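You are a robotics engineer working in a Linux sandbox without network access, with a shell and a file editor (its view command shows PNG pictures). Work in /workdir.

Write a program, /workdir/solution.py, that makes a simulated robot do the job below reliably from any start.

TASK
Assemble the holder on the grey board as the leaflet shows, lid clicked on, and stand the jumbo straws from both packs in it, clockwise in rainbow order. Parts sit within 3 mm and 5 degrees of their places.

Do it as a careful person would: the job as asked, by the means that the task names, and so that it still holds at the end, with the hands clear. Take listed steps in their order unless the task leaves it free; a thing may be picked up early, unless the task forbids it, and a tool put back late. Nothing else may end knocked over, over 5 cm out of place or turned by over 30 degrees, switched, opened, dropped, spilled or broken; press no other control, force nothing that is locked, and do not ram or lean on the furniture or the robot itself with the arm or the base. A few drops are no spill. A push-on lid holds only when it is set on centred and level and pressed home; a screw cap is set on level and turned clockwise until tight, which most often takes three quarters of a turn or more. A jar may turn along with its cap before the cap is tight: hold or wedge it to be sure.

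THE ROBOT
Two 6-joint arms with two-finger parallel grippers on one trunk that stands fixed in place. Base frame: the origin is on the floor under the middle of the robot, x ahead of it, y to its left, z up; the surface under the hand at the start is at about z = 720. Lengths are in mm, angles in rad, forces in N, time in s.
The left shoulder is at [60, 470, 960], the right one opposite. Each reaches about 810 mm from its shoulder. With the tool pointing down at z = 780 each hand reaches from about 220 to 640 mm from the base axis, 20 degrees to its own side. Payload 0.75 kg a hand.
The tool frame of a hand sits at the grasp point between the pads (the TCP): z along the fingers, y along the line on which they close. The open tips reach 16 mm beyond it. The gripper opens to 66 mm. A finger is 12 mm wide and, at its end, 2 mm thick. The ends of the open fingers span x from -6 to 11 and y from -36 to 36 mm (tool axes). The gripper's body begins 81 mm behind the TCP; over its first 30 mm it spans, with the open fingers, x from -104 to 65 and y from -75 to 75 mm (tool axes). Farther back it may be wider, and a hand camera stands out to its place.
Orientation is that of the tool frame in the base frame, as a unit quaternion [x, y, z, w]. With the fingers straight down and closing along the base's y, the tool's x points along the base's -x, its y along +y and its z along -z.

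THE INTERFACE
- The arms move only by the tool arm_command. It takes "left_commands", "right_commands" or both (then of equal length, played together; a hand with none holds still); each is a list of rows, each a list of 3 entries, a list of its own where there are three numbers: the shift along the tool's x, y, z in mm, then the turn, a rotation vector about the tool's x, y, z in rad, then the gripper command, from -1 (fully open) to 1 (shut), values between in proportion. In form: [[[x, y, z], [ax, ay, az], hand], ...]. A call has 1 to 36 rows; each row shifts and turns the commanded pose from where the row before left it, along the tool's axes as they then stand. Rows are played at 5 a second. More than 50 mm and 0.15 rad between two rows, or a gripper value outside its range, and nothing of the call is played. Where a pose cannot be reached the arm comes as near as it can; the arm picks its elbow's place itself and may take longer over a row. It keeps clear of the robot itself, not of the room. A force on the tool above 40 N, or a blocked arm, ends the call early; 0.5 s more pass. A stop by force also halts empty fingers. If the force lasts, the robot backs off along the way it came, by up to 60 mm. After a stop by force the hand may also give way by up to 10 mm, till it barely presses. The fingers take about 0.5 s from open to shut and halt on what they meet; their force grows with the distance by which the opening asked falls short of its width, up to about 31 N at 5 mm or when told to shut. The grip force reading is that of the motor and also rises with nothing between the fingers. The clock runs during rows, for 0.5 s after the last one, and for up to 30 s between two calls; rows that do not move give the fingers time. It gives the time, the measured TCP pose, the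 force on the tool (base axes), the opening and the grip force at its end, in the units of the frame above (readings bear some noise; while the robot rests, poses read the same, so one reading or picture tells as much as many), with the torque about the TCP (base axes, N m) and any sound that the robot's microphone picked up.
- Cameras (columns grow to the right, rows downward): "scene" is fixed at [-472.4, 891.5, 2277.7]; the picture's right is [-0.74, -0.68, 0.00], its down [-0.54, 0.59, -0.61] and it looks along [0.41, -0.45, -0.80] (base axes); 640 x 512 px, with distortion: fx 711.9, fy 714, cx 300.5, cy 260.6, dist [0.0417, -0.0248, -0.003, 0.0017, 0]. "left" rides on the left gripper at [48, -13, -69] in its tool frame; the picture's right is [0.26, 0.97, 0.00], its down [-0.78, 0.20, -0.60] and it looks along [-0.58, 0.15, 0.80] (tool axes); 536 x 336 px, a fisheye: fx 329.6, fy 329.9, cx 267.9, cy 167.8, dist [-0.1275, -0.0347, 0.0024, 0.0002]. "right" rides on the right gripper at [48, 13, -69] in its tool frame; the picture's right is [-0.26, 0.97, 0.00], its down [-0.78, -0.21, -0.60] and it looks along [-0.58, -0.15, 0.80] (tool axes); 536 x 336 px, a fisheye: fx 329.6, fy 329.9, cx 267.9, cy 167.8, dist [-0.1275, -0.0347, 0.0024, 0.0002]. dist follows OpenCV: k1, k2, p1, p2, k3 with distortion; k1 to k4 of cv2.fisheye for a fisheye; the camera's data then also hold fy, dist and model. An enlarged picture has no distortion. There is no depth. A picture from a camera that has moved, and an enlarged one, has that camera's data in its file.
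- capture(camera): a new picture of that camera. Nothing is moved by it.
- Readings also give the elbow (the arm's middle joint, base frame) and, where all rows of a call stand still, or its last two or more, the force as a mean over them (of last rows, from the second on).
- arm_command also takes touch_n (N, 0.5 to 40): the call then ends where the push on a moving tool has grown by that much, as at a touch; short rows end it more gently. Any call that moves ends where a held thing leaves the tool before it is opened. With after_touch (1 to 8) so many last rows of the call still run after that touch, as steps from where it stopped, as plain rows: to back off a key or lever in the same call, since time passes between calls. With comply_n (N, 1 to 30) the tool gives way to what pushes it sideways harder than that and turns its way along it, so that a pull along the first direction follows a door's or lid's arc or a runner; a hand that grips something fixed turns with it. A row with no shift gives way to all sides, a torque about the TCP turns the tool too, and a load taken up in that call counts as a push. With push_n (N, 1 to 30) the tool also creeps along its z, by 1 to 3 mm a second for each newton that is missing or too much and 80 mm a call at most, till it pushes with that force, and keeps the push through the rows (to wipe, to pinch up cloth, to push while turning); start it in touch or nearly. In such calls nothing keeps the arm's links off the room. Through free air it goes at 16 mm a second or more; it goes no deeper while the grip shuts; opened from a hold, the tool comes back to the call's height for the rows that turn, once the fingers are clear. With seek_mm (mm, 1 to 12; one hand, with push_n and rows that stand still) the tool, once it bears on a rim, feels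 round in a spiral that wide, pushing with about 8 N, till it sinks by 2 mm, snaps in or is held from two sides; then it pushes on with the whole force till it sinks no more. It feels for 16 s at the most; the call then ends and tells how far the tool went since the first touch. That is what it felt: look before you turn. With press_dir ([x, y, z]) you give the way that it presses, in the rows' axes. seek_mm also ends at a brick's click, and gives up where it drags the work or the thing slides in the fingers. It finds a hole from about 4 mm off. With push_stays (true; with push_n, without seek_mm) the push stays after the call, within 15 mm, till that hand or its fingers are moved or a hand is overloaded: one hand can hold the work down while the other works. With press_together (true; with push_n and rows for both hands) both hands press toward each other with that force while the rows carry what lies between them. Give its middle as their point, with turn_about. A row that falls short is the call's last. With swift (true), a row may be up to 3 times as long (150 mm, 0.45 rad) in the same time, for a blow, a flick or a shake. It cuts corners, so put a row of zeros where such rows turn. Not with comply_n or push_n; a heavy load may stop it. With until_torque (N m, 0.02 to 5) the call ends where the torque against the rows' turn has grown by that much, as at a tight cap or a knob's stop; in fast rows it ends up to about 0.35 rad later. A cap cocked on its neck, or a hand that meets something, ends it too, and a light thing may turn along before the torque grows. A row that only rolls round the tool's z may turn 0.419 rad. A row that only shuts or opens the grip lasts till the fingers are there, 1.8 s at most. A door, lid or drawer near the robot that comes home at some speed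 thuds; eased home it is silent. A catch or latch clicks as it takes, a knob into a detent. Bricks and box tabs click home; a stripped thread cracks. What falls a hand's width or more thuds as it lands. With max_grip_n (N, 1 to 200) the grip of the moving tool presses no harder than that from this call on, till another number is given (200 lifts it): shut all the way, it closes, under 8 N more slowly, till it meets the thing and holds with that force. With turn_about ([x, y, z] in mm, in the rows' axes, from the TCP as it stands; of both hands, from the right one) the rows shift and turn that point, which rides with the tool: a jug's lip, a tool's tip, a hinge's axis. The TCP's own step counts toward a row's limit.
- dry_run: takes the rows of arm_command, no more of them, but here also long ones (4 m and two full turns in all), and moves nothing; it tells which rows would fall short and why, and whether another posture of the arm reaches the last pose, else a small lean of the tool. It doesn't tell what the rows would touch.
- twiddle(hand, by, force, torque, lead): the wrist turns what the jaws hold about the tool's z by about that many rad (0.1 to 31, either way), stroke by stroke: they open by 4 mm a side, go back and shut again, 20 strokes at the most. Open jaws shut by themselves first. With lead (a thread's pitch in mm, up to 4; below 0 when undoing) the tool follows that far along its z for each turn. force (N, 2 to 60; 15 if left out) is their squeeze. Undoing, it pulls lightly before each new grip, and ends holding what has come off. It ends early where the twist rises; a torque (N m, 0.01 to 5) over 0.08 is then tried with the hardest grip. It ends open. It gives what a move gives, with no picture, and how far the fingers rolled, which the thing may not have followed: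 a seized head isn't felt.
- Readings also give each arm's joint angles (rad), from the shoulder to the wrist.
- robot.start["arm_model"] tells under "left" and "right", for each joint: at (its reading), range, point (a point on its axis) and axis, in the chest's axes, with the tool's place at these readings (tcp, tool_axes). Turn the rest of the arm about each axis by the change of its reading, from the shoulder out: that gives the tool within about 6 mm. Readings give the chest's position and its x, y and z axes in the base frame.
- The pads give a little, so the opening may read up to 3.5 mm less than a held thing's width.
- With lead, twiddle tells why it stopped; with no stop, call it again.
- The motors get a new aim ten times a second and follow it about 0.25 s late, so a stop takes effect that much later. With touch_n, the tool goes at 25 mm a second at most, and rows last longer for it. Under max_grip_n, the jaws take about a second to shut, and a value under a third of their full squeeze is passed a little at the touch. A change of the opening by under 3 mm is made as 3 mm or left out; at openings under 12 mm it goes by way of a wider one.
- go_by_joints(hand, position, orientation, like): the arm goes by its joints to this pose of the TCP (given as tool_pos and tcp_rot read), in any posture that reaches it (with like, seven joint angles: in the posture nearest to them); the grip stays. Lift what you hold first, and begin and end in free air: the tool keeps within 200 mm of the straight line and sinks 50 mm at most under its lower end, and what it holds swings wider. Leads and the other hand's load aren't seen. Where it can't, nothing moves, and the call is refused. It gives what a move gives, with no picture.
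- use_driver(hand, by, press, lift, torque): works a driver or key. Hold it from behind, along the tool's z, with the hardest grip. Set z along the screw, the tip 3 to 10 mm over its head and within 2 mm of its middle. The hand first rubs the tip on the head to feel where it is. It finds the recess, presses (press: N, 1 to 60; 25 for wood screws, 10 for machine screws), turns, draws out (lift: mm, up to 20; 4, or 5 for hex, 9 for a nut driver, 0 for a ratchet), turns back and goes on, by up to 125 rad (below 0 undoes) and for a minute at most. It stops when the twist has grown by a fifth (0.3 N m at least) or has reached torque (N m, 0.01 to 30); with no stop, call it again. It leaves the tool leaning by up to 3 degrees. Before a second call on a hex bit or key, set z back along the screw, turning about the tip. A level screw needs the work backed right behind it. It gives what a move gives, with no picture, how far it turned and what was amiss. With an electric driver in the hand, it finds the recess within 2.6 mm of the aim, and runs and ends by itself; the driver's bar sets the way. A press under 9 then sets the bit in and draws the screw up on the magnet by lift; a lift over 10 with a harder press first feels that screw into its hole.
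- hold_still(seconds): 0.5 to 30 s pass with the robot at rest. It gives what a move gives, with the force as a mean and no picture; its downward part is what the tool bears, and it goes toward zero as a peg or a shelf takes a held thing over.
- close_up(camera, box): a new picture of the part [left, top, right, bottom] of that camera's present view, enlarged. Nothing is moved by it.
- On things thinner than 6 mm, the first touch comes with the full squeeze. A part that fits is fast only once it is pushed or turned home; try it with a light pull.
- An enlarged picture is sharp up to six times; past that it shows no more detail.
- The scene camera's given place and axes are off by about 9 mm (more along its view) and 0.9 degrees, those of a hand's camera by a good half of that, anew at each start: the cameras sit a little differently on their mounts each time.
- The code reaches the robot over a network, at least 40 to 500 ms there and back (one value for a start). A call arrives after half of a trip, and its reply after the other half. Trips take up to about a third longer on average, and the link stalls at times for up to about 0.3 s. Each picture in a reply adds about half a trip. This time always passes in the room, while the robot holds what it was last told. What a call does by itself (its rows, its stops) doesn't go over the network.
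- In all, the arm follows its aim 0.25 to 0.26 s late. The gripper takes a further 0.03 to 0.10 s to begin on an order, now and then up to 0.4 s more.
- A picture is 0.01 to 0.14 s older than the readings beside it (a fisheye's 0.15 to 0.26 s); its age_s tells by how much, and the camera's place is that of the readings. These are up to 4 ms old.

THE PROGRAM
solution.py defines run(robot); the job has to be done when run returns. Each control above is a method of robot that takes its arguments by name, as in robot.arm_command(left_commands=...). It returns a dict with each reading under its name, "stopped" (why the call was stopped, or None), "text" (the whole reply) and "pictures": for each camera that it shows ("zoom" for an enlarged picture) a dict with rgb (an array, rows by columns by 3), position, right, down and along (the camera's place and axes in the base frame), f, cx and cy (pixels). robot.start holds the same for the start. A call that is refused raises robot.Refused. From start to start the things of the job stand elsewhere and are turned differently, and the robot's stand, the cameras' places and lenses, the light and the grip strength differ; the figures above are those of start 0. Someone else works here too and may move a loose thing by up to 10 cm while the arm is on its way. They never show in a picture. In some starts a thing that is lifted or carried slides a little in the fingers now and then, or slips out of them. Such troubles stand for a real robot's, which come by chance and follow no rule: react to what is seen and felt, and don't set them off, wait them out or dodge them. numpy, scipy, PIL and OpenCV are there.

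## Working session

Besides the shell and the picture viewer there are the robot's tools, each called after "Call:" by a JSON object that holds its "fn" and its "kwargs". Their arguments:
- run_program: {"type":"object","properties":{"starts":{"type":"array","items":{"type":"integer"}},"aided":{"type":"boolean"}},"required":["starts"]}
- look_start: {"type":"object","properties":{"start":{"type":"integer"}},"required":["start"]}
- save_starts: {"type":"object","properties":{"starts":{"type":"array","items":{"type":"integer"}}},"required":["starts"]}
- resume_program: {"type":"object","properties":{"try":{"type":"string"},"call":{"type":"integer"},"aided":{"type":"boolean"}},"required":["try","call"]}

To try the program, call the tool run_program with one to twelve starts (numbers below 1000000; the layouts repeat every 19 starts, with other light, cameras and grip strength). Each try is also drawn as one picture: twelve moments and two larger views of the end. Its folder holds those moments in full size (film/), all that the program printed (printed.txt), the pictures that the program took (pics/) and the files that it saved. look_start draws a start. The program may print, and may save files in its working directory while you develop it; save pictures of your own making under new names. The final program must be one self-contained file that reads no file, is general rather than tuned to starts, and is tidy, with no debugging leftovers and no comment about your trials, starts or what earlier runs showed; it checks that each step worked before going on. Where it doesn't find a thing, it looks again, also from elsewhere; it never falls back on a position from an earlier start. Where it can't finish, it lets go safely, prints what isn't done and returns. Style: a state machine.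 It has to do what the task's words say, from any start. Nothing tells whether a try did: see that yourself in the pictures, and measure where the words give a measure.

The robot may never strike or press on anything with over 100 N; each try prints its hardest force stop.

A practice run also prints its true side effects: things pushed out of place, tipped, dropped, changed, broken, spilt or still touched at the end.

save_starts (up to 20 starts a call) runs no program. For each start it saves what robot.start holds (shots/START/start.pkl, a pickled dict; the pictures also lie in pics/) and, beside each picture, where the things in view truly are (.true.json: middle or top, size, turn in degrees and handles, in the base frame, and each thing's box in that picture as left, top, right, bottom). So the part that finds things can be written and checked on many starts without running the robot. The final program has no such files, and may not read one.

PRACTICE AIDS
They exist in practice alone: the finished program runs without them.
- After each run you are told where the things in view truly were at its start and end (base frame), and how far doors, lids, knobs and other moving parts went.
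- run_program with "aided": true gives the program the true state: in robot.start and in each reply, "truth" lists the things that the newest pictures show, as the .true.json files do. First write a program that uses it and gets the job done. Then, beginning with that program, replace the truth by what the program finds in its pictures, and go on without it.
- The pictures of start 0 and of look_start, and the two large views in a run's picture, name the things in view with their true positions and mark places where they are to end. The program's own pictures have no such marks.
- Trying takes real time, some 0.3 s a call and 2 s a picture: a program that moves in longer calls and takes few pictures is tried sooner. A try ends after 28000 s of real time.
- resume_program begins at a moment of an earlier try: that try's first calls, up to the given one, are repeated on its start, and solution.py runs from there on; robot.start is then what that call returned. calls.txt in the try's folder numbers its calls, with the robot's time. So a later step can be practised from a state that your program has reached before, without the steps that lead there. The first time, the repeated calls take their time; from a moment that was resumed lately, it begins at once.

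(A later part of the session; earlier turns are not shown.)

Call:
{"fn": "run_program", "kwargs": {"starts": [2,4,5,6,8,9,10,11,12,13,16,17]}}

```text
start 2: the program ran to its end; ended at 1434 s after 794 calls; force stops 0; side effects: none; picture: runs/019_start2/film.png
truly, at the start (base frame, mm): straw holder middle [479.0, 69.0, 778.0], turned -91.0 degrees; drain insert middle [477.0, -66.0, 770.0], turned -91.0 degrees; jumbo straw middle [431.0, 421.0, 737.0], turned 79.0 degrees; jumbo straw middle [459.0, 416.0, 737.0], turned 79.0 degrees; jumbo straw middle [486.0, 411.0, 737.0], turned 79.0 degrees; jumbo straw middle [514.0, 405.0, 737.0], turned 79.0 degrees; jumbo straw middle [541.0, 400.0, 737.0], turned 79.0 degrees; jumbo straw middle [569.0, 395.0, 737.0], turned 79.0 degrees; jumbo straw middle [395.0, -322.0, 737.0], turned -86.0 degrees; jumbo straw middle [423.0, -320.0, 737.0], turned -86.0 degrees; jumbo straw middle [451.0, -318.0, 737.0], turned -86.0 degrees; jumbo straw middle [479.0, -316.0, 737.0], turned -86.0 degrees; jumbo straw middle [507.0, -314.0, 737.0], turned -86.0 degrees; jumbo straw middle [535.0, -313.0, 737.0], turned -86.0 degrees; holder lid middle [480.0, 206.0, 746.0], turned -91.0 degrees; parts board middle [479.0, 69.0, 723.0], turned -91.0 degrees
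truly, at the end (base frame, mm): straw holder middle [478.0, 69.0, 778.0], turned -91.0 degrees; drain insert middle [478.0, 68.0, 775.0], turned -90.0 degrees; jumbo straw middle [459.0, 39.0, 844.0], turned 0.0 degrees; jumbo straw middle [496.0, 99.0, 844.0], turned -81.0 degrees; jumbo straw middle [514.0, 69.0, 844.0], turned -110.0 degrees; jumbo straw middle [443.0, 70.0, 844.0], turned -90.0 degrees; jumbo straw middle [495.0, 38.0, 844.0], turned -10.0 degrees; jumbo straw middle [460.0, 99.0, 844.0], turned -99.0 degrees; jumbo straw middle [448.0, 87.0, 844.0], turned 20.0 degrees; jumbo straw middle [509.0, 50.0, 844.0], turned 10.0 degrees; jumbo straw middle [479.0, 104.0, 844.0], turned 80.0 degrees; jumbo straw middle [446.0, 50.0, 844.0], turned 9.0 degrees; jumbo straw middle [509.0, 85.0, 844.0], turned 49.0 degrees; jumbo straw middle [478.0, 32.0, 844.0], turned 23.0 degrees; holder lid middle [478.0, 69.0, 844.0], turned -91.0 degrees; straw pack middle [466.0, -334.0, 735.0], turned -87.0 degrees
Done.
calls 794 pictures 137 time 1497

start 4: the program ran to its end; ended at 1642 s after 905 calls; force stops 0; side effects: sh pack2 tipped; sh pack2 on the floor; sh purple2 on the floor; picture: runs/019_start4/film.png
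truly, at the start (base frame, mm): straw holder middle [500.0, -51.0, 778.0], turned -89.0 degrees; drain insert middle [503.0, -186.0, 770.0], turned -89.0 degrees; jumbo straw middle [478.0, 287.0, 737.0], turned 89.0 degrees; jumbo straw middle [506.0, 287.0, 737.0], turned 89.0 degrees; jumbo straw middle [534.0, 286.0, 737.0], turned 89.0 degrees; jumbo straw middle [562.0, 286.0, 737.0], turned 89.0 degrees; jumbo straw middle [590.0, 285.0, 737.0], turned 89.0 degrees; jumbo straw middle [618.0, 285.0, 737.0], turned 89.0 degrees; jumbo straw middle [480.0, -411.0, 737.0], turned -88.0 degrees; jumbo straw middle [508.0, -410.0, 737.0], turned -88.0 degrees; jumbo straw middle [536.0, -409.0, 737.0], turned -88.0 degrees; jumbo straw middle [564.0, -408.0, 737.0], turned -88.0 degrees; jumbo straw middle [592.0, -407.0, 737.0], turned -88.0 degrees; jumbo straw middle [620.0, -406.0, 737.0], turned -88.0 degrees; holder lid middle [497.0, 86.0, 746.0], turned -89.0 degrees; parts board middle [500.0, -51.0, 723.0], turned -89.0 degrees
truly, at the end (base frame, mm): straw holder middle [498.0, -49.0, 778.0], turned -89.0 degrees; drain insert middle [497.0, -49.0, 775.0], turned -89.0 degrees; jumbo straw middle [481.0, -81.0, 844.0], turned 40.0 degrees; jumbo straw middle [472.0, 337.0, 737.0], turned -153.0 degrees; jumbo straw middle [534.0, -48.0, 844.0], turned -90.0 degrees; jumbo straw middle [461.0, -50.0, 844.0], turned -89.0 degrees; jumbo straw middle [517.0, -79.0, 844.0], turned -20.0 degrees; jumbo straw middle [480.0, -18.0, 844.0], turned -17.0 degrees; jumbo straw middle [466.0, -32.0, 844.0], turned 90.0 degrees; jumbo straw middle [529.0, -67.0, 844.0], turned 79.0 degrees; jumbo straw middle [599.0, -104.0, 726.0], turned 7.0 degrees;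 jumbo straw middle [467.0, -67.0, 844.0], turned 0.0 degrees; jumbo straw middle [289.0, -409.0, 8.0], turned -95.0 degrees; jumbo straw middle [498.0, -86.0, 844.0], turned 0.0 degrees; holder lid middle [498.0, -49.0, 844.0], turned -89.0 degrees; parts board middle [500.0, -51.0, 723.0], turned -89.0 degrees
Setback: the lid is no longer where it was
Setback: the fingers do not get to the red straw of the left pack
Setback: the red straw of the right pack does not go into its hole
Setback: the blue straw of the right pack is not seen clearly in the fingers
Setback: the blue straw of the right pack is not seen clearly in the fingers
Setback: the blue straw of the right pack is not seen clearly in the fingers
Setback: the blue straw of the right pack is not seen clearly in the fingers
Setback: the left arm stopped in row 11 (right hand): the held thing left the tool; the commanded pose is now the measured one
Setback: the blue straw of the right pack is lost
Setback: the blue straw of the right pack is lost
Setback: the blue straw of the right pack is lost
Setback: the blue straw of the right pack is lost
Not done: blue straw of the right pack, purple straw of the left pack, purple straw of the right pack
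calls 905 pictures 155 time 1703

start 5: the program ran to its end; ended at 1493 s after 861 calls; force stops 0; side effects: none; picture: runs/019_start5/film.png
truly, at the start (base frame, mm): straw holder middle [420.0, 36.0, 778.0], turned -94.0 degrees; drain insert middle [410.0, -99.0, 770.0], turned -94.0 degrees; jumbo straw middle [358.0, 419.0, 737.0], turned 80.0 degrees; jumbo straw middle [385.0, 414.0, 737.0], turned 80.0 degrees; jumbo straw middle [413.0, 409.0, 737.0], turned 80.0 degrees; jumbo straw middle [440.0, 404.0, 737.0], turned 80.0 degrees; jumbo straw middle [468.0, 399.0, 737.0], turned 80.0 degrees; jumbo straw middle [495.0, 394.0, 737.0], turned 80.0 degrees; jumbo straw middle [409.0, -326.0, 737.0], turned -93.0 degrees; jumbo straw middle [437.0, -328.0, 737.0], turned -93.0 degrees; jumbo straw middle [465.0, -329.0, 737.0], turned -93.0 degrees; jumbo straw middle [492.0, -330.0, 737.0], turned -93.0 degrees; jumbo straw middle [520.0, -332.0, 737.0], turned -93.0 degrees; jumbo straw middle [548.0, -333.0, 737.0], turned -93.0 degrees; holder lid middle [430.0, 172.0, 746.0], turned -94.0 degrees; parts board middle [420.0, 36.0, 723.0], turned -94.0 degrees
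truly, at the end (base frame, mm): straw holder middle [420.0, 35.0, 778.0], turned -94.0 degrees; drain insert middle [421.0, 34.0, 775.0], turned -95.0 degrees; jumbo straw middle [401.0, 5.0, 844.0], turned -10.0 degrees; jumbo straw middle [440.0, 65.0, 844.0], turned -89.0 degrees; jumbo straw middle [456.0, 32.0, 844.0], turned -90.0 degrees; jumbo straw middle [384.0, 37.0, 844.0], turned -90.0 degrees; jumbo straw middle [436.0, 3.0, 844.0], turned -10.0 degrees; jumbo straw middle [404.0, 68.0, 844.0], turned -89.0 degrees; jumbo straw middle [391.0, 55.0, 844.0], turned 10.0 degrees; jumbo straw middle [449.0, 15.0, 844.0], turned 90.0 degrees; jumbo straw middle [424.0, 71.0, 844.0], turned 101.0 degrees; jumbo straw middle [387.0, 20.0, 844.0], turned 9.0 degrees; jumbo straw middle [453.0, 50.0, 844.0], turned 10.0 degrees; jumbo straw middle [418.0, 0.0, 844.0], turned 10.0 degrees; holder lid middle [420.0, 35.0, 844.0], turned -95.0 degrees; straw pack middle [430.0, 426.0, 735.0], turned -100.0 degrees
Setback: the green straw of the left pack does not go into its hole
Setback: the green straw of the left pack does not go into its hole
Done.
calls 861 pictures 145 time 1574

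start 6: the program ran to its end; ended at 1984 s after 983 calls; force stops 0; side effects: none; picture: runs/019_start6/film.png
truly, at the start (base frame, mm): straw holder middle [315.0, 12.0, 778.0], turned -93.0 degrees; drain insert middle [308.0, -122.0, 770.0], turned -93.0 degrees; jumbo straw middle [266.0, 341.0, 737.0], turned 102.0 degrees; jumbo straw middle [293.0, 347.0, 737.0], turned 102.0 degrees; jumbo straw middle [321.0, 353.0, 737.0], turned 102.0 degrees; jumbo straw middle [348.0, 358.0, 737.0], turned 102.0 degrees; jumbo straw middle [375.0, 364.0, 737.0], turned 102.0 degrees; jumbo straw middle [403.0, 370.0, 737.0], turned 102.0 degrees; jumbo straw middle [321.0, -313.0, 737.0], turned -108.0 degrees; jumbo straw middle [348.0, -321.0, 737.0], turned -108.0 degrees; jumbo straw middle [374.0, -330.0, 737.0], turned -108.0 degrees; jumbo straw middle [401.0, -338.0, 737.0], turned -108.0 degrees; jumbo straw middle [428.0, -347.0, 737.0], turned -108.0 degrees; jumbo straw middle [454.0, -355.0, 737.0], turned -108.0 degrees; holder lid middle [321.0, 149.0, 746.0], turned -93.0 degrees; straw holder leaflet middle [525.0, 0.0, 853.0], turned -90.0 degrees
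truly, at the end (base frame, mm): straw holder middle [318.0, 41.0, 778.0], turned -94.0 degrees; drain insert middle [317.0, 41.0, 775.0], turned -96.0 degrees; jumbo straw middle [298.0, 12.0, 844.0], turned -85.0 degrees; jumbo straw middle [338.0, 71.0, 844.0], turned -100.0 degrees; jumbo straw middle [353.0, 39.0, 844.0], turned -102.0 degrees; jumbo straw middle [281.0, 43.0, 844.0], turned -52.0 degrees; jumbo straw middle [334.0, 10.0, 844.0], turned -112.0 degrees; jumbo straw middle [301.0, 74.0, 844.0], turned -100.0 degrees; jumbo straw middle [288.0, 60.0, 844.0], turned 99.0 degrees; jumbo straw middle [347.0, 21.0, 844.0], turned 99.0 degrees; jumbo straw middle [320.0, 77.0, 844.0], turned 110.0 degrees; jumbo straw middle [285.0, 24.0, 844.0], turned 108.0 degrees; jumbo straw middle [350.0, 57.0, 844.0], turned 128.0 degrees; jumbo straw middle [315.0, 4.0, 844.0], turned 115.0 degrees; holder lid middle [318.0, 41.0, 844.0], turned -94.0 degrees; straw pack middle [349.0, -364.0, 735.0], turned -91.0 degrees
Setback: the insert is not seen clearly in the fingers
Setback: the insert is not seen clearly in the fingers
Setback: the insert is not seen clearly in the fingers
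Setback: the insert is not seen clearly in the fingers
Setback: the insert is not seen clearly in the fingers
Setback: the yellow straw of the left pack does not go into its hole
Setback: the green straw of the left pack is not seen in its slot
Setback: the lid is no longer where it was
Done.
calls 983 pictures 174 time 2061

start 8: the program ran to its end; ended at 2141 s after 1043 calls; force stops 0; side effects: none; picture: runs/019_start8/film.png
truly, at the start (base frame, mm): straw holder middle [381.0, 96.0, 778.0], turned -89.0 degrees; drain insert middle [382.0, -39.0, 770.0], turned -89.0 degrees; jumbo straw middle [317.0, 477.0, 737.0], turned 84.0 degrees; jumbo straw middle [344.0, 474.0, 737.0], turned 84.0 degrees; jumbo straw middle [372.0, 471.0, 737.0], turned 84.0 degrees; jumbo straw middle [400.0, 468.0, 737.0], turned 84.0 degrees; jumbo straw middle [428.0, 465.0, 737.0], turned 84.0 degrees; jumbo straw middle [456.0, 462.0, 737.0], turned 84.0 degrees; jumbo straw middle [396.0, -272.0, 737.0], turned -88.0 degrees; jumbo straw middle [424.0, -271.0, 737.0], turned -88.0 degrees; jumbo straw middle [452.0, -270.0, 737.0], turned -88.0 degrees; jumbo straw middle [480.0, -269.0, 737.0], turned -88.0 degrees; jumbo straw middle [508.0, -268.0, 737.0], turned -88.0 degrees; jumbo straw middle [536.0, -267.0, 737.0], turned -88.0 degrees; holder lid middle [380.0, 233.0, 746.0], turned -89.0 degrees; straw holder leaflet middle [575.0, 100.0, 853.0], turned -90.0 degrees
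truly, at the end (base frame, mm): straw holder middle [381.0, 96.0, 778.0], turned -89.0 degrees; drain insert middle [381.0, 97.0, 775.0], turned -89.0 degrees; jumbo straw middle [363.0, 65.0, 844.0], turned -9.0 degrees; jumbo straw middle [345.0, 474.0, 737.0], turned 73.0 degrees; jumbo straw middle [418.0, 96.0, 844.0], turned -90.0 degrees; jumbo straw middle [345.0, 95.0, 844.0], turned -90.0 degrees; jumbo straw middle [399.0, 65.0, 844.0], turned -10.0 degrees; jumbo straw middle [363.0, 126.0, 844.0], turned -104.0 degrees; jumbo straw middle [349.0, 114.0, 844.0], turned 112.0 degrees; jumbo straw middle [412.0, 78.0, 844.0], turned 100.0 degrees; jumbo straw middle [299.0, -76.0, 743.0], turned 26.0 degrees; jumbo straw middle [350.0, 77.0, 844.0], turned 100.0 degrees; jumbo straw middle [400.0, -57.0, 738.0], turned 172.0 degrees; jumbo straw middle [381.0, 61.0, 844.0], turned 20.0 degrees; holder lid middle [381.0, 96.0, 844.0], turned -90.0 degrees; straw pack middle [388.0, 489.0, 735.0], turned -96.0 degrees
Setback: the red straw of the right pack does not go into its hole
Setback: the right pack is not seen clearly
Setback: the right pack is not seen clearly
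Setback: the right pack is not seen clearly
Setback: the right pack is not to be seen
Setback: the right pack is not to be seen
Setback: the right pack is not to be seen
Setback: the right pack is not to be seen
Setback: the right pack is not seen clearly
Setback: the right pack is not to be seen
Not done: blue straw of the right pack, purple straw of the left pack, purple straw of the right pack
calls 1043 pictures 237 time 2126

start 9: the program ran to its end; ended at 1433 s after 722 calls; force stops 0; side effects: none; picture: runs/019_start9/film.png
truly, at the start (base frame, mm): straw holder middle [322.0, 0.0, 778.0], turned -92.0 degrees; drain insert middle [317.0, -135.0, 770.0], turned -92.0 degrees; jumbo straw middle [280.0, 360.0, 737.0], turned 100.0 degrees; jumbo straw middle [308.0, 365.0, 737.0], turned 100.0 degrees; jumbo straw middle [336.0, 370.0, 737.0], turned 100.0 degrees; jumbo straw middle [363.0, 375.0, 737.0], turned 100.0 degrees; jumbo straw middle [391.0, 380.0, 737.0], turned 100.0 degrees; jumbo straw middle [418.0, 385.0, 737.0], turned 100.0 degrees; jumbo straw middle [283.0, -400.0, 737.0], turned -70.0 degrees; jumbo straw middle [309.0, -390.0, 737.0], turned -70.0 degrees; jumbo straw middle [336.0, -380.0, 737.0], turned -70.0 degrees; jumbo straw middle [362.0, -370.0, 737.0], turned -70.0 degrees; jumbo straw middle [388.0, -360.0, 737.0], turned -70.0 degrees; jumbo straw middle [414.0, -351.0, 737.0], turned -70.0 degrees; holder lid middle [327.0, 136.0, 746.0], turned -92.0 degrees; straw holder leaflet middle [525.0, 0.0, 853.0], turned -90.0 degrees
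truly, at the end (base frame, mm): straw holder middle [322.0, -1.0, 778.0], turned -92.0 degrees; drain insert middle [323.0, -2.0, 775.0], turned -93.0 degrees; jumbo straw middle [303.0, -32.0, 844.0], turned -109.0 degrees; jumbo straw middle [211.0, 78.0, 736.0], turned -165.0 degrees; jumbo straw middle [358.0, -3.0, 844.0], turned -98.0 degrees; jumbo straw middle [286.0, 0.0, 844.0], turned -99.0 degrees; jumbo straw middle [339.0, -33.0, 844.0], turned -99.0 degrees; jumbo straw middle [320.0, 139.0, 743.0], turned 32.0 degrees; jumbo straw middle [291.0, 18.0, 844.0], turned 85.0 degrees; jumbo straw middle [352.0, -21.0, 844.0], turned 81.0 degrees; jumbo straw middle [340.0, -378.0, 737.0], turned -8.0 degrees; jumbo straw middle [289.0, -18.0, 844.0], turned 100.0 degrees; jumbo straw middle [404.0, -362.0, 737.0], turned -37.0 degrees; jumbo straw middle [320.0, -36.0, 844.0], turned 100.0 degrees; holder lid middle [322.0, -1.0, 844.0], turned -92.0 degrees; straw pack middle [273.0, 132.0, 741.0], turned -58.0 degrees
Setback: the insert is not seen clearly in the fingers
Setback: the insert is not seen clearly in the fingers
Setback: there is no room to draw the blue straw of the left pack
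Setback: there is no room to draw the blue straw of the left pack
Setback: there is no room to draw the blue straw of the left pack
Setback: there is no room to draw the blue straw of the left pack
Setback: there is no room to draw the blue straw of the left pack
Setback: there is no room to draw the blue straw of the left pack
Setback: there is no room to draw the blue straw of the left pack
Setback: there is no room to draw the blue straw of the left pack
Setback: there is no room to draw the blue straw of the left pack
Not done: blue straw of the left pack, blue straw of the right pack, purple straw of the left pack, purple straw of the right pack
calls 722 pictures 137 time 1495

start 10: the program ran to its end; ended at 1725 s after 902 calls; force stops 0; side effects: none; picture: runs/019_start10/film.png
truly, at the start (base frame, mm): straw holder middle [297.0, 86.0, 778.0], turned -89.0 degrees; drain insert middle [300.0, -49.0, 770.0], turned -89.0 degrees; jumbo straw middle [284.0, 426.0, 737.0], turned 99.0 degrees; jumbo straw middle [312.0, 430.0, 737.0], turned 99.0 degrees; jumbo straw middle [339.0, 435.0, 737.0], turned 99.0 degrees; jumbo straw middle [367.0, 439.0, 737.0], turned 99.0 degrees; jumbo straw middle [395.0, 444.0, 737.0], turned 99.0 degrees; jumbo straw middle [422.0, 448.0, 737.0], turned 99.0 degrees; jumbo straw middle [310.0, -232.0, 737.0], turned -95.0 degrees; jumbo straw middle [338.0, -235.0, 737.0], turned -95.0 degrees; jumbo straw middle [366.0, -238.0, 737.0], turned -95.0 degrees; jumbo straw middle [394.0, -240.0, 737.0], turned -95.0 degrees; jumbo straw middle [422.0, -243.0, 737.0], turned -95.0 degrees; jumbo straw middle [449.0, -246.0, 737.0], turned -95.0 degrees; holder lid middle [295.0, 223.0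, 746.0], turned -89.0 degrees; straw holder leaflet middle [525.0, 100.0, 853.0], turned -90.0 degrees
truly, at the end (base frame, mm): straw holder middle [297.0, 87.0, 778.0], turned -89.0 degrees; drain insert middle [298.0, 88.0, 775.0], turned -87.0 degrees; jumbo straw middle [279.0, 56.0, 844.0], turned -89.0 degrees; jumbo straw middle [314.0, 118.0, 844.0], turned -89.0 degrees; jumbo straw middle [333.0, 87.0, 844.0], turned -99.0 degrees; jumbo straw middle [261.0, 86.0, 844.0], turned -100.0 degrees; jumbo straw middle [315.0, 57.0, 844.0], turned -99.0 degrees; jumbo straw middle [278.0, 118.0, 844.0], turned -89.0 degrees; jumbo straw middle [266.0, 104.0, 844.0], turned 120.0 degrees; jumbo straw middle [328.0, 69.0, 844.0], turned 110.0 degrees; jumbo straw middle [296.0, 123.0, 844.0], turned 110.0 degrees; jumbo straw middle [266.0, 68.0, 844.0], turned 110.0 degrees; jumbo straw middle [327.0, 106.0, 844.0], turned 120.0 degrees; jumbo straw middle [298.0, 51.0, 844.0], turned 110.0 degrees; holder lid middle [297.0, 87.0, 844.0], turned -89.0 degrees; straw pack middle [303.0, 298.0, 740.0], turned -89.0 degrees
Setback: the red straw of the left pack does not go into its hole
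Setback: the orange straw of the left pack does not go into its hole
Setback: the blue straw of the right pack does not go into its hole
Done.
calls 902 pictures 159 time 1761

start 11: the program ran to its end; ended at 1681 s after 844 calls; force stops 2, the hardest at 52 N; side effects: none; picture: runs/019_start11/film.png
truly, at the start (base frame, mm): straw holder middle [298.0, -16.0, 778.0], turned -92.0 degrees; drain insert middle [292.0, -151.0, 770.0], turned -92.0 degrees; jumbo straw middle [278.0, 306.0, 737.0], turned 109.0 degrees; jumbo straw middle [304.0, 315.0, 737.0], turned 109.0 degrees; jumbo straw middle [331.0, 324.0, 737.0], turned 109.0 degrees; jumbo straw middle [357.0, 333.0, 737.0], turned 109.0 degrees; jumbo straw middle [384.0, 342.0, 737.0], turned 109.0 degrees; jumbo straw middle [410.0, 351.0, 737.0], turned 109.0 degrees; jumbo straw middle [285.0, -355.0, 737.0], turned -91.0 degrees; jumbo straw middle [313.0, -356.0, 737.0], turned -91.0 degrees; jumbo straw middle [341.0, -356.0, 737.0], turned -91.0 degrees; jumbo straw middle [369.0, -357.0, 737.0], turned -91.0 degrees; jumbo straw middle [397.0, -358.0, 737.0], turned -91.0 degrees; jumbo straw middle [425.0, -358.0, 737.0], turned -91.0 degrees; holder lid middle [303.0, 120.0, 746.0], turned -92.0 degrees; straw holder leaflet middle [525.0, 0.0, 853.0], turned -90.0 degrees
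truly, at the end (base frame, mm): straw holder middle [299.0, 3.0, 778.0], turned -93.0 degrees; drain insert middle [299.0, 3.0, 775.0], turned -94.0 degrees; jumbo straw middle [279.0, -26.0, 844.0], turned -90.0 degrees; jumbo straw middle [229.0, 121.0, 737.0], turned 167.0 degrees; jumbo straw middle [335.0, 2.0, 844.0], turned -102.0 degrees; jumbo straw middle [262.0, 5.0, 844.0], turned -79.0 degrees; jumbo straw middle [315.0, -29.0, 844.0], turned -112.0 degrees; jumbo straw middle [358.0, 154.0, 743.0], turned 29.0 degrees; jumbo straw middle [270.0, 23.0, 844.0], turned 86.0 degrees; jumbo straw middle [328.0, -17.0, 844.0], turned 76.0 degrees; jumbo straw middle [317.0, -377.0, 737.0], turned -82.0 degrees; jumbo straw middle [267.0, -12.0, 844.0], turned 98.0 degrees; jumbo straw middle [372.0, -370.0, 737.0], turned -82.0 degrees; jumbo straw middle [297.0, -33.0, 844.0], turned 98.0 degrees; holder lid middle [299.0, 3.0, 844.0], turned -93.0 degrees; straw pack middle [297.0, 155.0, 741.0], turned -74.0 degrees
Setback: the insert is not seen clearly in the fingers
Setback: the insert is not seen clearly in the fingers
Setback: the lid is not seen clearly in the fingers
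Setback: the lid is not seen clearly in the fingers
Setback: the left arm stopped in row 13 (left hand): the force on the tool passed its limit at 40 N (the readings are from after the stop); the commanded pose is now the measured one
Setback: the left arm stopped in row 5 (left hand): the force on the tool passed its limit at 52 N (the readings are from after the stop); the commanded pose is now the measured one
Setback: the green straw of the left pack is not seen clearly in the fingers
Setback: the green straw of the left pack is not seen clearly in the fingers
Setback: the lid is no longer where it was
Setback: there is no room to draw the blue straw of the left pack
Setback: the blue straw of the left pack is not seen in its slot
Setback: the blue straw of the left pack is not seen in its slot
Setback: there is no room to draw the blue straw of the left pack
Setback: the blue straw of the left pack is not seen in its slot
Setback: the left pack is not seen clearly
Setback: there is no room to draw the blue straw of the left pack
Setback: there is no room to draw the blue straw of the left pack
Setback: there is no room to draw the blue straw of the left pack
Not done: blue straw of the left pack, blue straw of the right pack, purple straw of the left pack, purple straw of the right pack
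calls 844 pictures 173 time 1761

start 12: the program ran to its end; ended at 1525 s after 837 calls; force stops 0; side effects: none; picture: runs/019_start12/film.png
truly, at the start (base frame, mm): straw holder middle [407.0, -59.0, 778.0], turned -93.0 degrees; drain insert middle [400.0, -194.0, 770.0], turned -93.0 degrees; jumbo straw middle [371.0, 271.0, 737.0], turned 100.0 degrees; jumbo straw middle [399.0, 276.0, 737.0], turned 100.0 degrees; jumbo straw middle [426.0, 281.0, 737.0], turned 100.0 degrees; jumbo straw middle [454.0, 286.0, 737.0], turned 100.0 degrees; jumbo straw middle [481.0, 290.0, 737.0], turned 100.0 degrees; jumbo straw middle [509.0, 295.0, 737.0], turned 100.0 degrees; jumbo straw middle [476.0, -390.0, 737.0], turned -87.0 degrees; jumbo straw middle [504.0, -388.0, 737.0], turned -87.0 degrees; jumbo straw middle [532.0, -386.0, 737.0], turned -87.0 degrees; jumbo straw middle [560.0, -385.0, 737.0], turned -87.0 degrees; jumbo straw middle [588.0, -383.0, 737.0], turned -87.0 degrees; jumbo straw middle [616.0, -382.0, 737.0], turned -87.0 degrees; holder lid middle [415.0, 78.0, 746.0], turned -93.0 degrees; parts board middle [407.0, -59.0, 723.0], turned -93.0 degrees
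truly, at the end (base frame, mm): straw holder middle [407.0, -75.0, 778.0], turned -93.0 degrees; drain insert middle [407.0, -76.0, 775.0], turned -93.0 degrees; jumbo straw middle [387.0, -106.0, 844.0], turned -20.0 degrees; jumbo straw middle [426.0, -45.0, 844.0], turned 50.0 degrees; jumbo straw middle [443.0, -77.0, 844.0], turned -90.0 degrees; jumbo straw middle [371.0, -73.0, 844.0], turned -99.0 degrees; jumbo straw middle [425.0, -108.0, 844.0], turned -99.0 degrees; jumbo straw middle [390.0, -43.0, 844.0], turned -99.0 degrees; jumbo straw middle [377.0, -57.0, 844.0], turned 11.0 degrees; jumbo straw middle [438.0, -95.0, 844.0], turned 107.0 degrees; jumbo straw middle [410.0, -39.0, 844.0], turned 10.0 degrees; jumbo straw middle [375.0, -92.0, 844.0], turned 10.0 degrees; jumbo straw middle [439.0, -59.0, 844.0], turned 20.0 degrees; jumbo straw middle [406.0, -112.0, 844.0], turned 10.0 degrees; holder lid middle [407.0, -75.0, 844.0], turned -93.0 degrees; straw pack middle [411.0, 336.0, 735.0], turned -98.0 degrees
Done.
calls 837 pictures 139 time 1597

start 13: the program ran to its end; ended at 479 s after 205 calls; force stops 0; side effects: none; picture: runs/019_start13/film.png
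truly, at the start (base frame, mm): straw holder middle [509.0, 66.0, 778.0], turned -92.0 degrees; drain insert middle [505.0, -69.0, 770.0], turned -92.0 degrees; jumbo straw middle [448.0, 427.0, 737.0], turned 82.0 degrees; jumbo straw middle [476.0, 423.0, 737.0], turned 82.0 degrees; jumbo straw middle [503.0, 419.0, 737.0], turned 82.0 degrees; jumbo straw middle [531.0, 415.0, 737.0], turned 82.0 degrees; jumbo straw middle [559.0, 412.0, 737.0], turned 82.0 degrees; jumbo straw middle [587.0, 408.0, 737.0], turned 82.0 degrees; jumbo straw middle [503.0, -277.0, 737.0], turned -107.0 degrees; jumbo straw middle [530.0, -285.0, 737.0], turned -107.0 degrees; jumbo straw middle [557.0, -293.0, 737.0], turned -107.0 degrees; jumbo straw middle [583.0, -301.0, 737.0], turned -107.0 degrees; jumbo straw middle [610.0, -309.0, 737.0], turned -107.0 degrees; jumbo straw middle [637.0, -317.0, 737.0], turned -107.0 degrees; holder lid middle [513.0, 203.0, 746.0], turned -92.0 degrees; parts board middle [509.0, 66.0, 723.0], turned -92.0 degrees
truly, at the end (base frame, mm): straw holder middle [509.0, 66.0, 778.0], turned -92.0 degrees; drain insert middle [505.0, -69.0, 770.0], turned -92.0 degrees; jumbo straw middle [448.0, 427.0, 737.0], turned 82.0 degrees; jumbo straw middle [476.0, 423.0, 737.0], turned 82.0 degrees; jumbo straw middle [503.0, 419.0, 737.0], turned 82.0 degrees; jumbo straw middle [531.0, 415.0, 737.0], turned 82.0 degrees; jumbo straw middle [559.0, 412.0, 737.0], turned 82.0 degrees; jumbo straw middle [587.0, 408.0, 737.0], turned 82.0 degrees; jumbo straw middle [503.0, -277.0, 737.0], turned -107.0 degrees; jumbo straw middle [530.0, -285.0, 737.0], turned -107.0 degrees; jumbo straw middle [557.0, -293.0, 737.0], turned -107.0 degrees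; jumbo straw middle [583.0, -301.0, 737.0], turned -107.0 degrees; jumbo straw middle [610.0, -309.0, 737.0], turned -107.0 degrees; jumbo straw middle [637.0, -317.0, 737.0], turned -107.0 degrees; holder lid middle [513.0, 203.0, 746.0], turned -92.0 degrees; parts board middle [509.0, 66.0, 723.0], turned -92.0 degrees
Setback: the insert is no longer where it was
Setback: the insert is no longer where it was
Setback: the insert is no longer where it was
Setback: the insert is no longer where it was
Setback: the insert is no longer where it was
Setback: the insert is no longer where it was
Setback: the insert is no longer where it was
Setback: the insert is no longer where it was
Setback: the insert is no longer where it was
Not done: insert, lid, red straw of the left pack, red straw of the right pack, orange straw of the left pack, orange straw of the right pack, yellow straw of the left pack, yellow straw of the right pack, green straw of the left pack, green straw of the right pack, blue straw of the left pack, blue straw of the right pack, purple straw of the left pack, purple straw of the right pack
calls 205 pictures 60 time 446

start 16: the program ran to its end; ended at 1810 s after 899 calls; force stops 0; side effects: sh pack1 on the floor; sh purple1 on the floor; sh blue1 on the floor; picture: runs/019_start16/film.png
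truly, at the start (base frame, mm): straw holder middle [300.0, -66.0, 778.0], turned -89.0 degrees; drain insert middle [302.0, -201.0, 770.0], turned -89.0 degrees; jumbo straw middle [286.0, 291.0, 737.0], turned 105.0 degrees; jumbo straw middle [313.0, 298.0, 737.0], turned 105.0 degrees; jumbo straw middle [340.0, 306.0, 737.0], turned 105.0 degrees; jumbo straw middle [367.0, 313.0, 737.0], turned 105.0 degrees; jumbo straw middle [394.0, 320.0, 737.0], turned 105.0 degrees; jumbo straw middle [421.0, 328.0, 737.0], turned 105.0 degrees; jumbo straw middle [262.0, -395.0, 737.0], turned -97.0 degrees; jumbo straw middle [290.0, -398.0, 737.0], turned -97.0 degrees; jumbo straw middle [318.0, -402.0, 737.0], turned -97.0 degrees; jumbo straw middle [345.0, -405.0, 737.0], turned -97.0 degrees; jumbo straw middle [373.0, -408.0, 737.0], turned -97.0 degrees; jumbo straw middle [401.0, -412.0, 737.0], turned -97.0 degrees; holder lid middle [297.0, 71.0, 746.0], turned -89.0 degrees; straw holder leaflet middle [525.0, -50.0, 853.0], turned -90.0 degrees
truly, at the end (base frame, mm): straw holder middle [302.0, -5.0, 778.0], turned -87.0 degrees; drain insert middle [303.0, -4.0, 775.0], turned -88.0 degrees; jumbo straw middle [286.0, -37.0, 844.0], turned -90.0 degrees; jumbo straw middle [25.0, 781.0, 6.0], turned -128.0 degrees; jumbo straw middle [338.0, -3.0, 844.0], turned -98.0 degrees; jumbo straw middle [266.0, -7.0, 844.0], turned -106.0 degrees; jumbo straw middle [321.0, -36.0, 844.0], turned -110.0 degrees; jumbo straw middle [-256.0, 489.0, 6.0], turned -152.0 degrees; jumbo straw middle [270.0, 12.0, 844.0], turned 100.0 degrees; jumbo straw middle [333.0, -21.0, 844.0], turned 90.0 degrees; jumbo straw middle [300.0, -401.0, 737.0], turned 80.0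 degrees; jumbo straw middle [271.0, -25.0, 844.0], turned 110.0 degrees; jumbo straw middle [356.0, -404.0, 737.0], turned 80.0 degrees; jumbo straw middle [304.0, -41.0, 844.0], turned 121.0 degrees; holder lid middle [302.0, -5.0, 844.0], turned -87.0 degrees; straw pack middle [313.0, -421.0, 735.0], turned -93.0 degrees
Setback: the lid is no longer where it was
Setback: the left pack is not to be seen
Setback: the left pack is not to be seen
Setback: the left pack is not to be seen
Setback: the left pack is not to be seen
Setback: the left pack is not to be seen
Setback: the left pack is not to be seen
Setback: the left pack is not to be seen
Setback: the left pack is not to be seen
Setback: the left pack is not to be seen
Not done: blue straw of the left pack, blue straw of the right pack, purple straw of the left pack, purple straw of the right pack
calls 899 pictures 191 time 1847

start 17: the program ran to its end; ended at 1821 s after 940 calls; force stops 0; side effects: sh pack2 tipped; spare straw was pushed out of place; sh blue2 is still touched; picture: runs/019_start17/film.png
truly, at the start (base frame, mm): straw holder middle [464.0, 13.0, 778.0], turned -88.0 degrees; drain insert middle [469.0, -122.0, 770.0], turned -88.0 degrees; jumbo straw middle [435.0, 363.0, 737.0], turned 101.0 degrees; jumbo straw middle [463.0, 368.0, 737.0], turned 101.0 degrees; jumbo straw middle [490.0, 374.0, 737.0], turned 101.0 degrees; jumbo straw middle [518.0, 379.0, 737.0], turned 101.0 degrees; jumbo straw middle [545.0, 385.0, 737.0], turned 101.0 degrees; jumbo straw middle [573.0, 390.0, 737.0], turned 101.0 degrees; jumbo straw middle [446.0, -350.0, 737.0], turned -96.0 degrees; jumbo straw middle [474.0, -353.0, 737.0], turned -96.0 degrees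; jumbo straw middle [501.0, -356.0, 737.0], turned -96.0 degrees; jumbo straw middle [529.0, -359.0, 737.0], turned -96.0 degrees; jumbo straw middle [557.0, -362.0, 737.0], turned -96.0 degrees; jumbo straw middle [585.0, -365.0, 737.0], turned -96.0 degrees; holder lid middle [459.0, 150.0, 746.0], turned -88.0 degrees; parts board middle [464.0, 13.0, 723.0], turned -88.0 degrees
truly, at the end (base frame, mm): straw holder middle [463.0, 4.0, 778.0], turned -87.0 degrees; drain insert middle [463.0, 3.0, 775.0], turned -87.0 degrees; jumbo straw middle [448.0, -29.0, 844.0], turned -1.0 degrees; jumbo straw middle [423.0, 399.0, 737.0], turned 55.0 degrees; jumbo straw middle [499.0, 6.0, 844.0], turned -90.0 degrees; jumbo straw middle [428.0, 3.0, 844.0], turned -41.0 degrees; jumbo straw middle [482.0, -26.0, 844.0], turned 0.0 degrees; jumbo straw middle [443.0, 34.0, 844.0], turned -91.0 degrees; jumbo straw middle [431.0, 21.0, 844.0], turned 9.0 degrees; jumbo straw middle [495.0, -13.0, 844.0], turned 89.0 degrees; jumbo straw middle [550.0, 68.0, 1068.0], turned 98.0 degrees; jumbo straw middle [433.0, -16.0, 844.0], turned 9.0 degrees; jumbo straw middle [575.0, -134.0, 731.0], turned 63.0 degrees; jumbo straw middle [465.0, -32.0, 844.0], turned 9.0 degrees; holder lid middle [463.0, 4.0, 844.0], turned -87.0 degrees; straw holder leaflet middle [677.0, 82.0, 853.0], turned -90.0 degrees
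Setback: the left arm stopped in row 5 (left hand): the held thing left the tool; the commanded pose is now the measured one
Setback: the lid is no longer where it was
Setback: the orange straw of the left pack does not go into its hole
Setback: the lid is no longer where it was
Setback: the blue straw of the right pack is not seen clearly in the fingers
Setback: the blue straw of the right pack is not seen clearly in the fingers
Setback: the blue straw of the right pack is not seen clearly in the fingers
Setback: the blue straw of the right pack is not seen clearly in the fingers
Setback: the blue straw of the right pack is not seen clearly in the fingers
Setback: the blue straw of the right pack is not seen clearly in the fingers
Setback: the blue straw of the right pack is not seen clearly in the fingers
Setback: the blue straw of the right pack is not seen clearly in the fingers
Setback: the blue straw of the right pack is not seen clearly in the fingers
Not done: blue straw of the right pack, purple straw of the left pack, purple straw of the right pack
calls 940 pictures 176 time 2483
```

```bash
cd /workdir; wc -l src/*.py; ls runs | tail -15; cat mk.sh lg.sh res.sh
```

```text
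  157 src/a_geom.py
  190 src/b_arm.py
  243 src/c_vision.py
  295 src/d_things.py
  196 src/e_plan.py
  628 src/f_job.py
 1709 total
018_start1
018_start3
018_start7
019_start10
019_start11
019_start12
019_start13
019_start16
019_start17
019_start2
019_start4
019_start5
019_start6
019_start8
019_start9
#!/bin/bash
# mk.sh [dev]  : build solution.py
cd /workdir; cat src/[a-f]_*.py > solution.py
[ "$1" = dev ] && cat exp/wrap.py >> solution.py
[ -n "$2" ] && cat $2 >> solution.py
python -m py_compile solution.py && wc -l solution.py
#!/bin/bash
# lg.sh run [from-pattern] [lines]
grep -v "^  File\|^    " /workdir/runs/$1/log.txt | cut -c1-${W:-170} | sed -n "/${2:-== choose}/,\$p" | head -${3:-60}
#!/bin/bash
# res.sh runs/X/state_N_name.pkl [extra.py]
cd /workdir; python -c "
import base64,sys; print('RESUME = %r'%base64.b64encode(open('$1','rb').read()).decode())" > /tmp/resume.py
[ -n "$2" ] && cat $2 >> /tmp/resume.py
./mk.sh dev /tmp/resume.py
```

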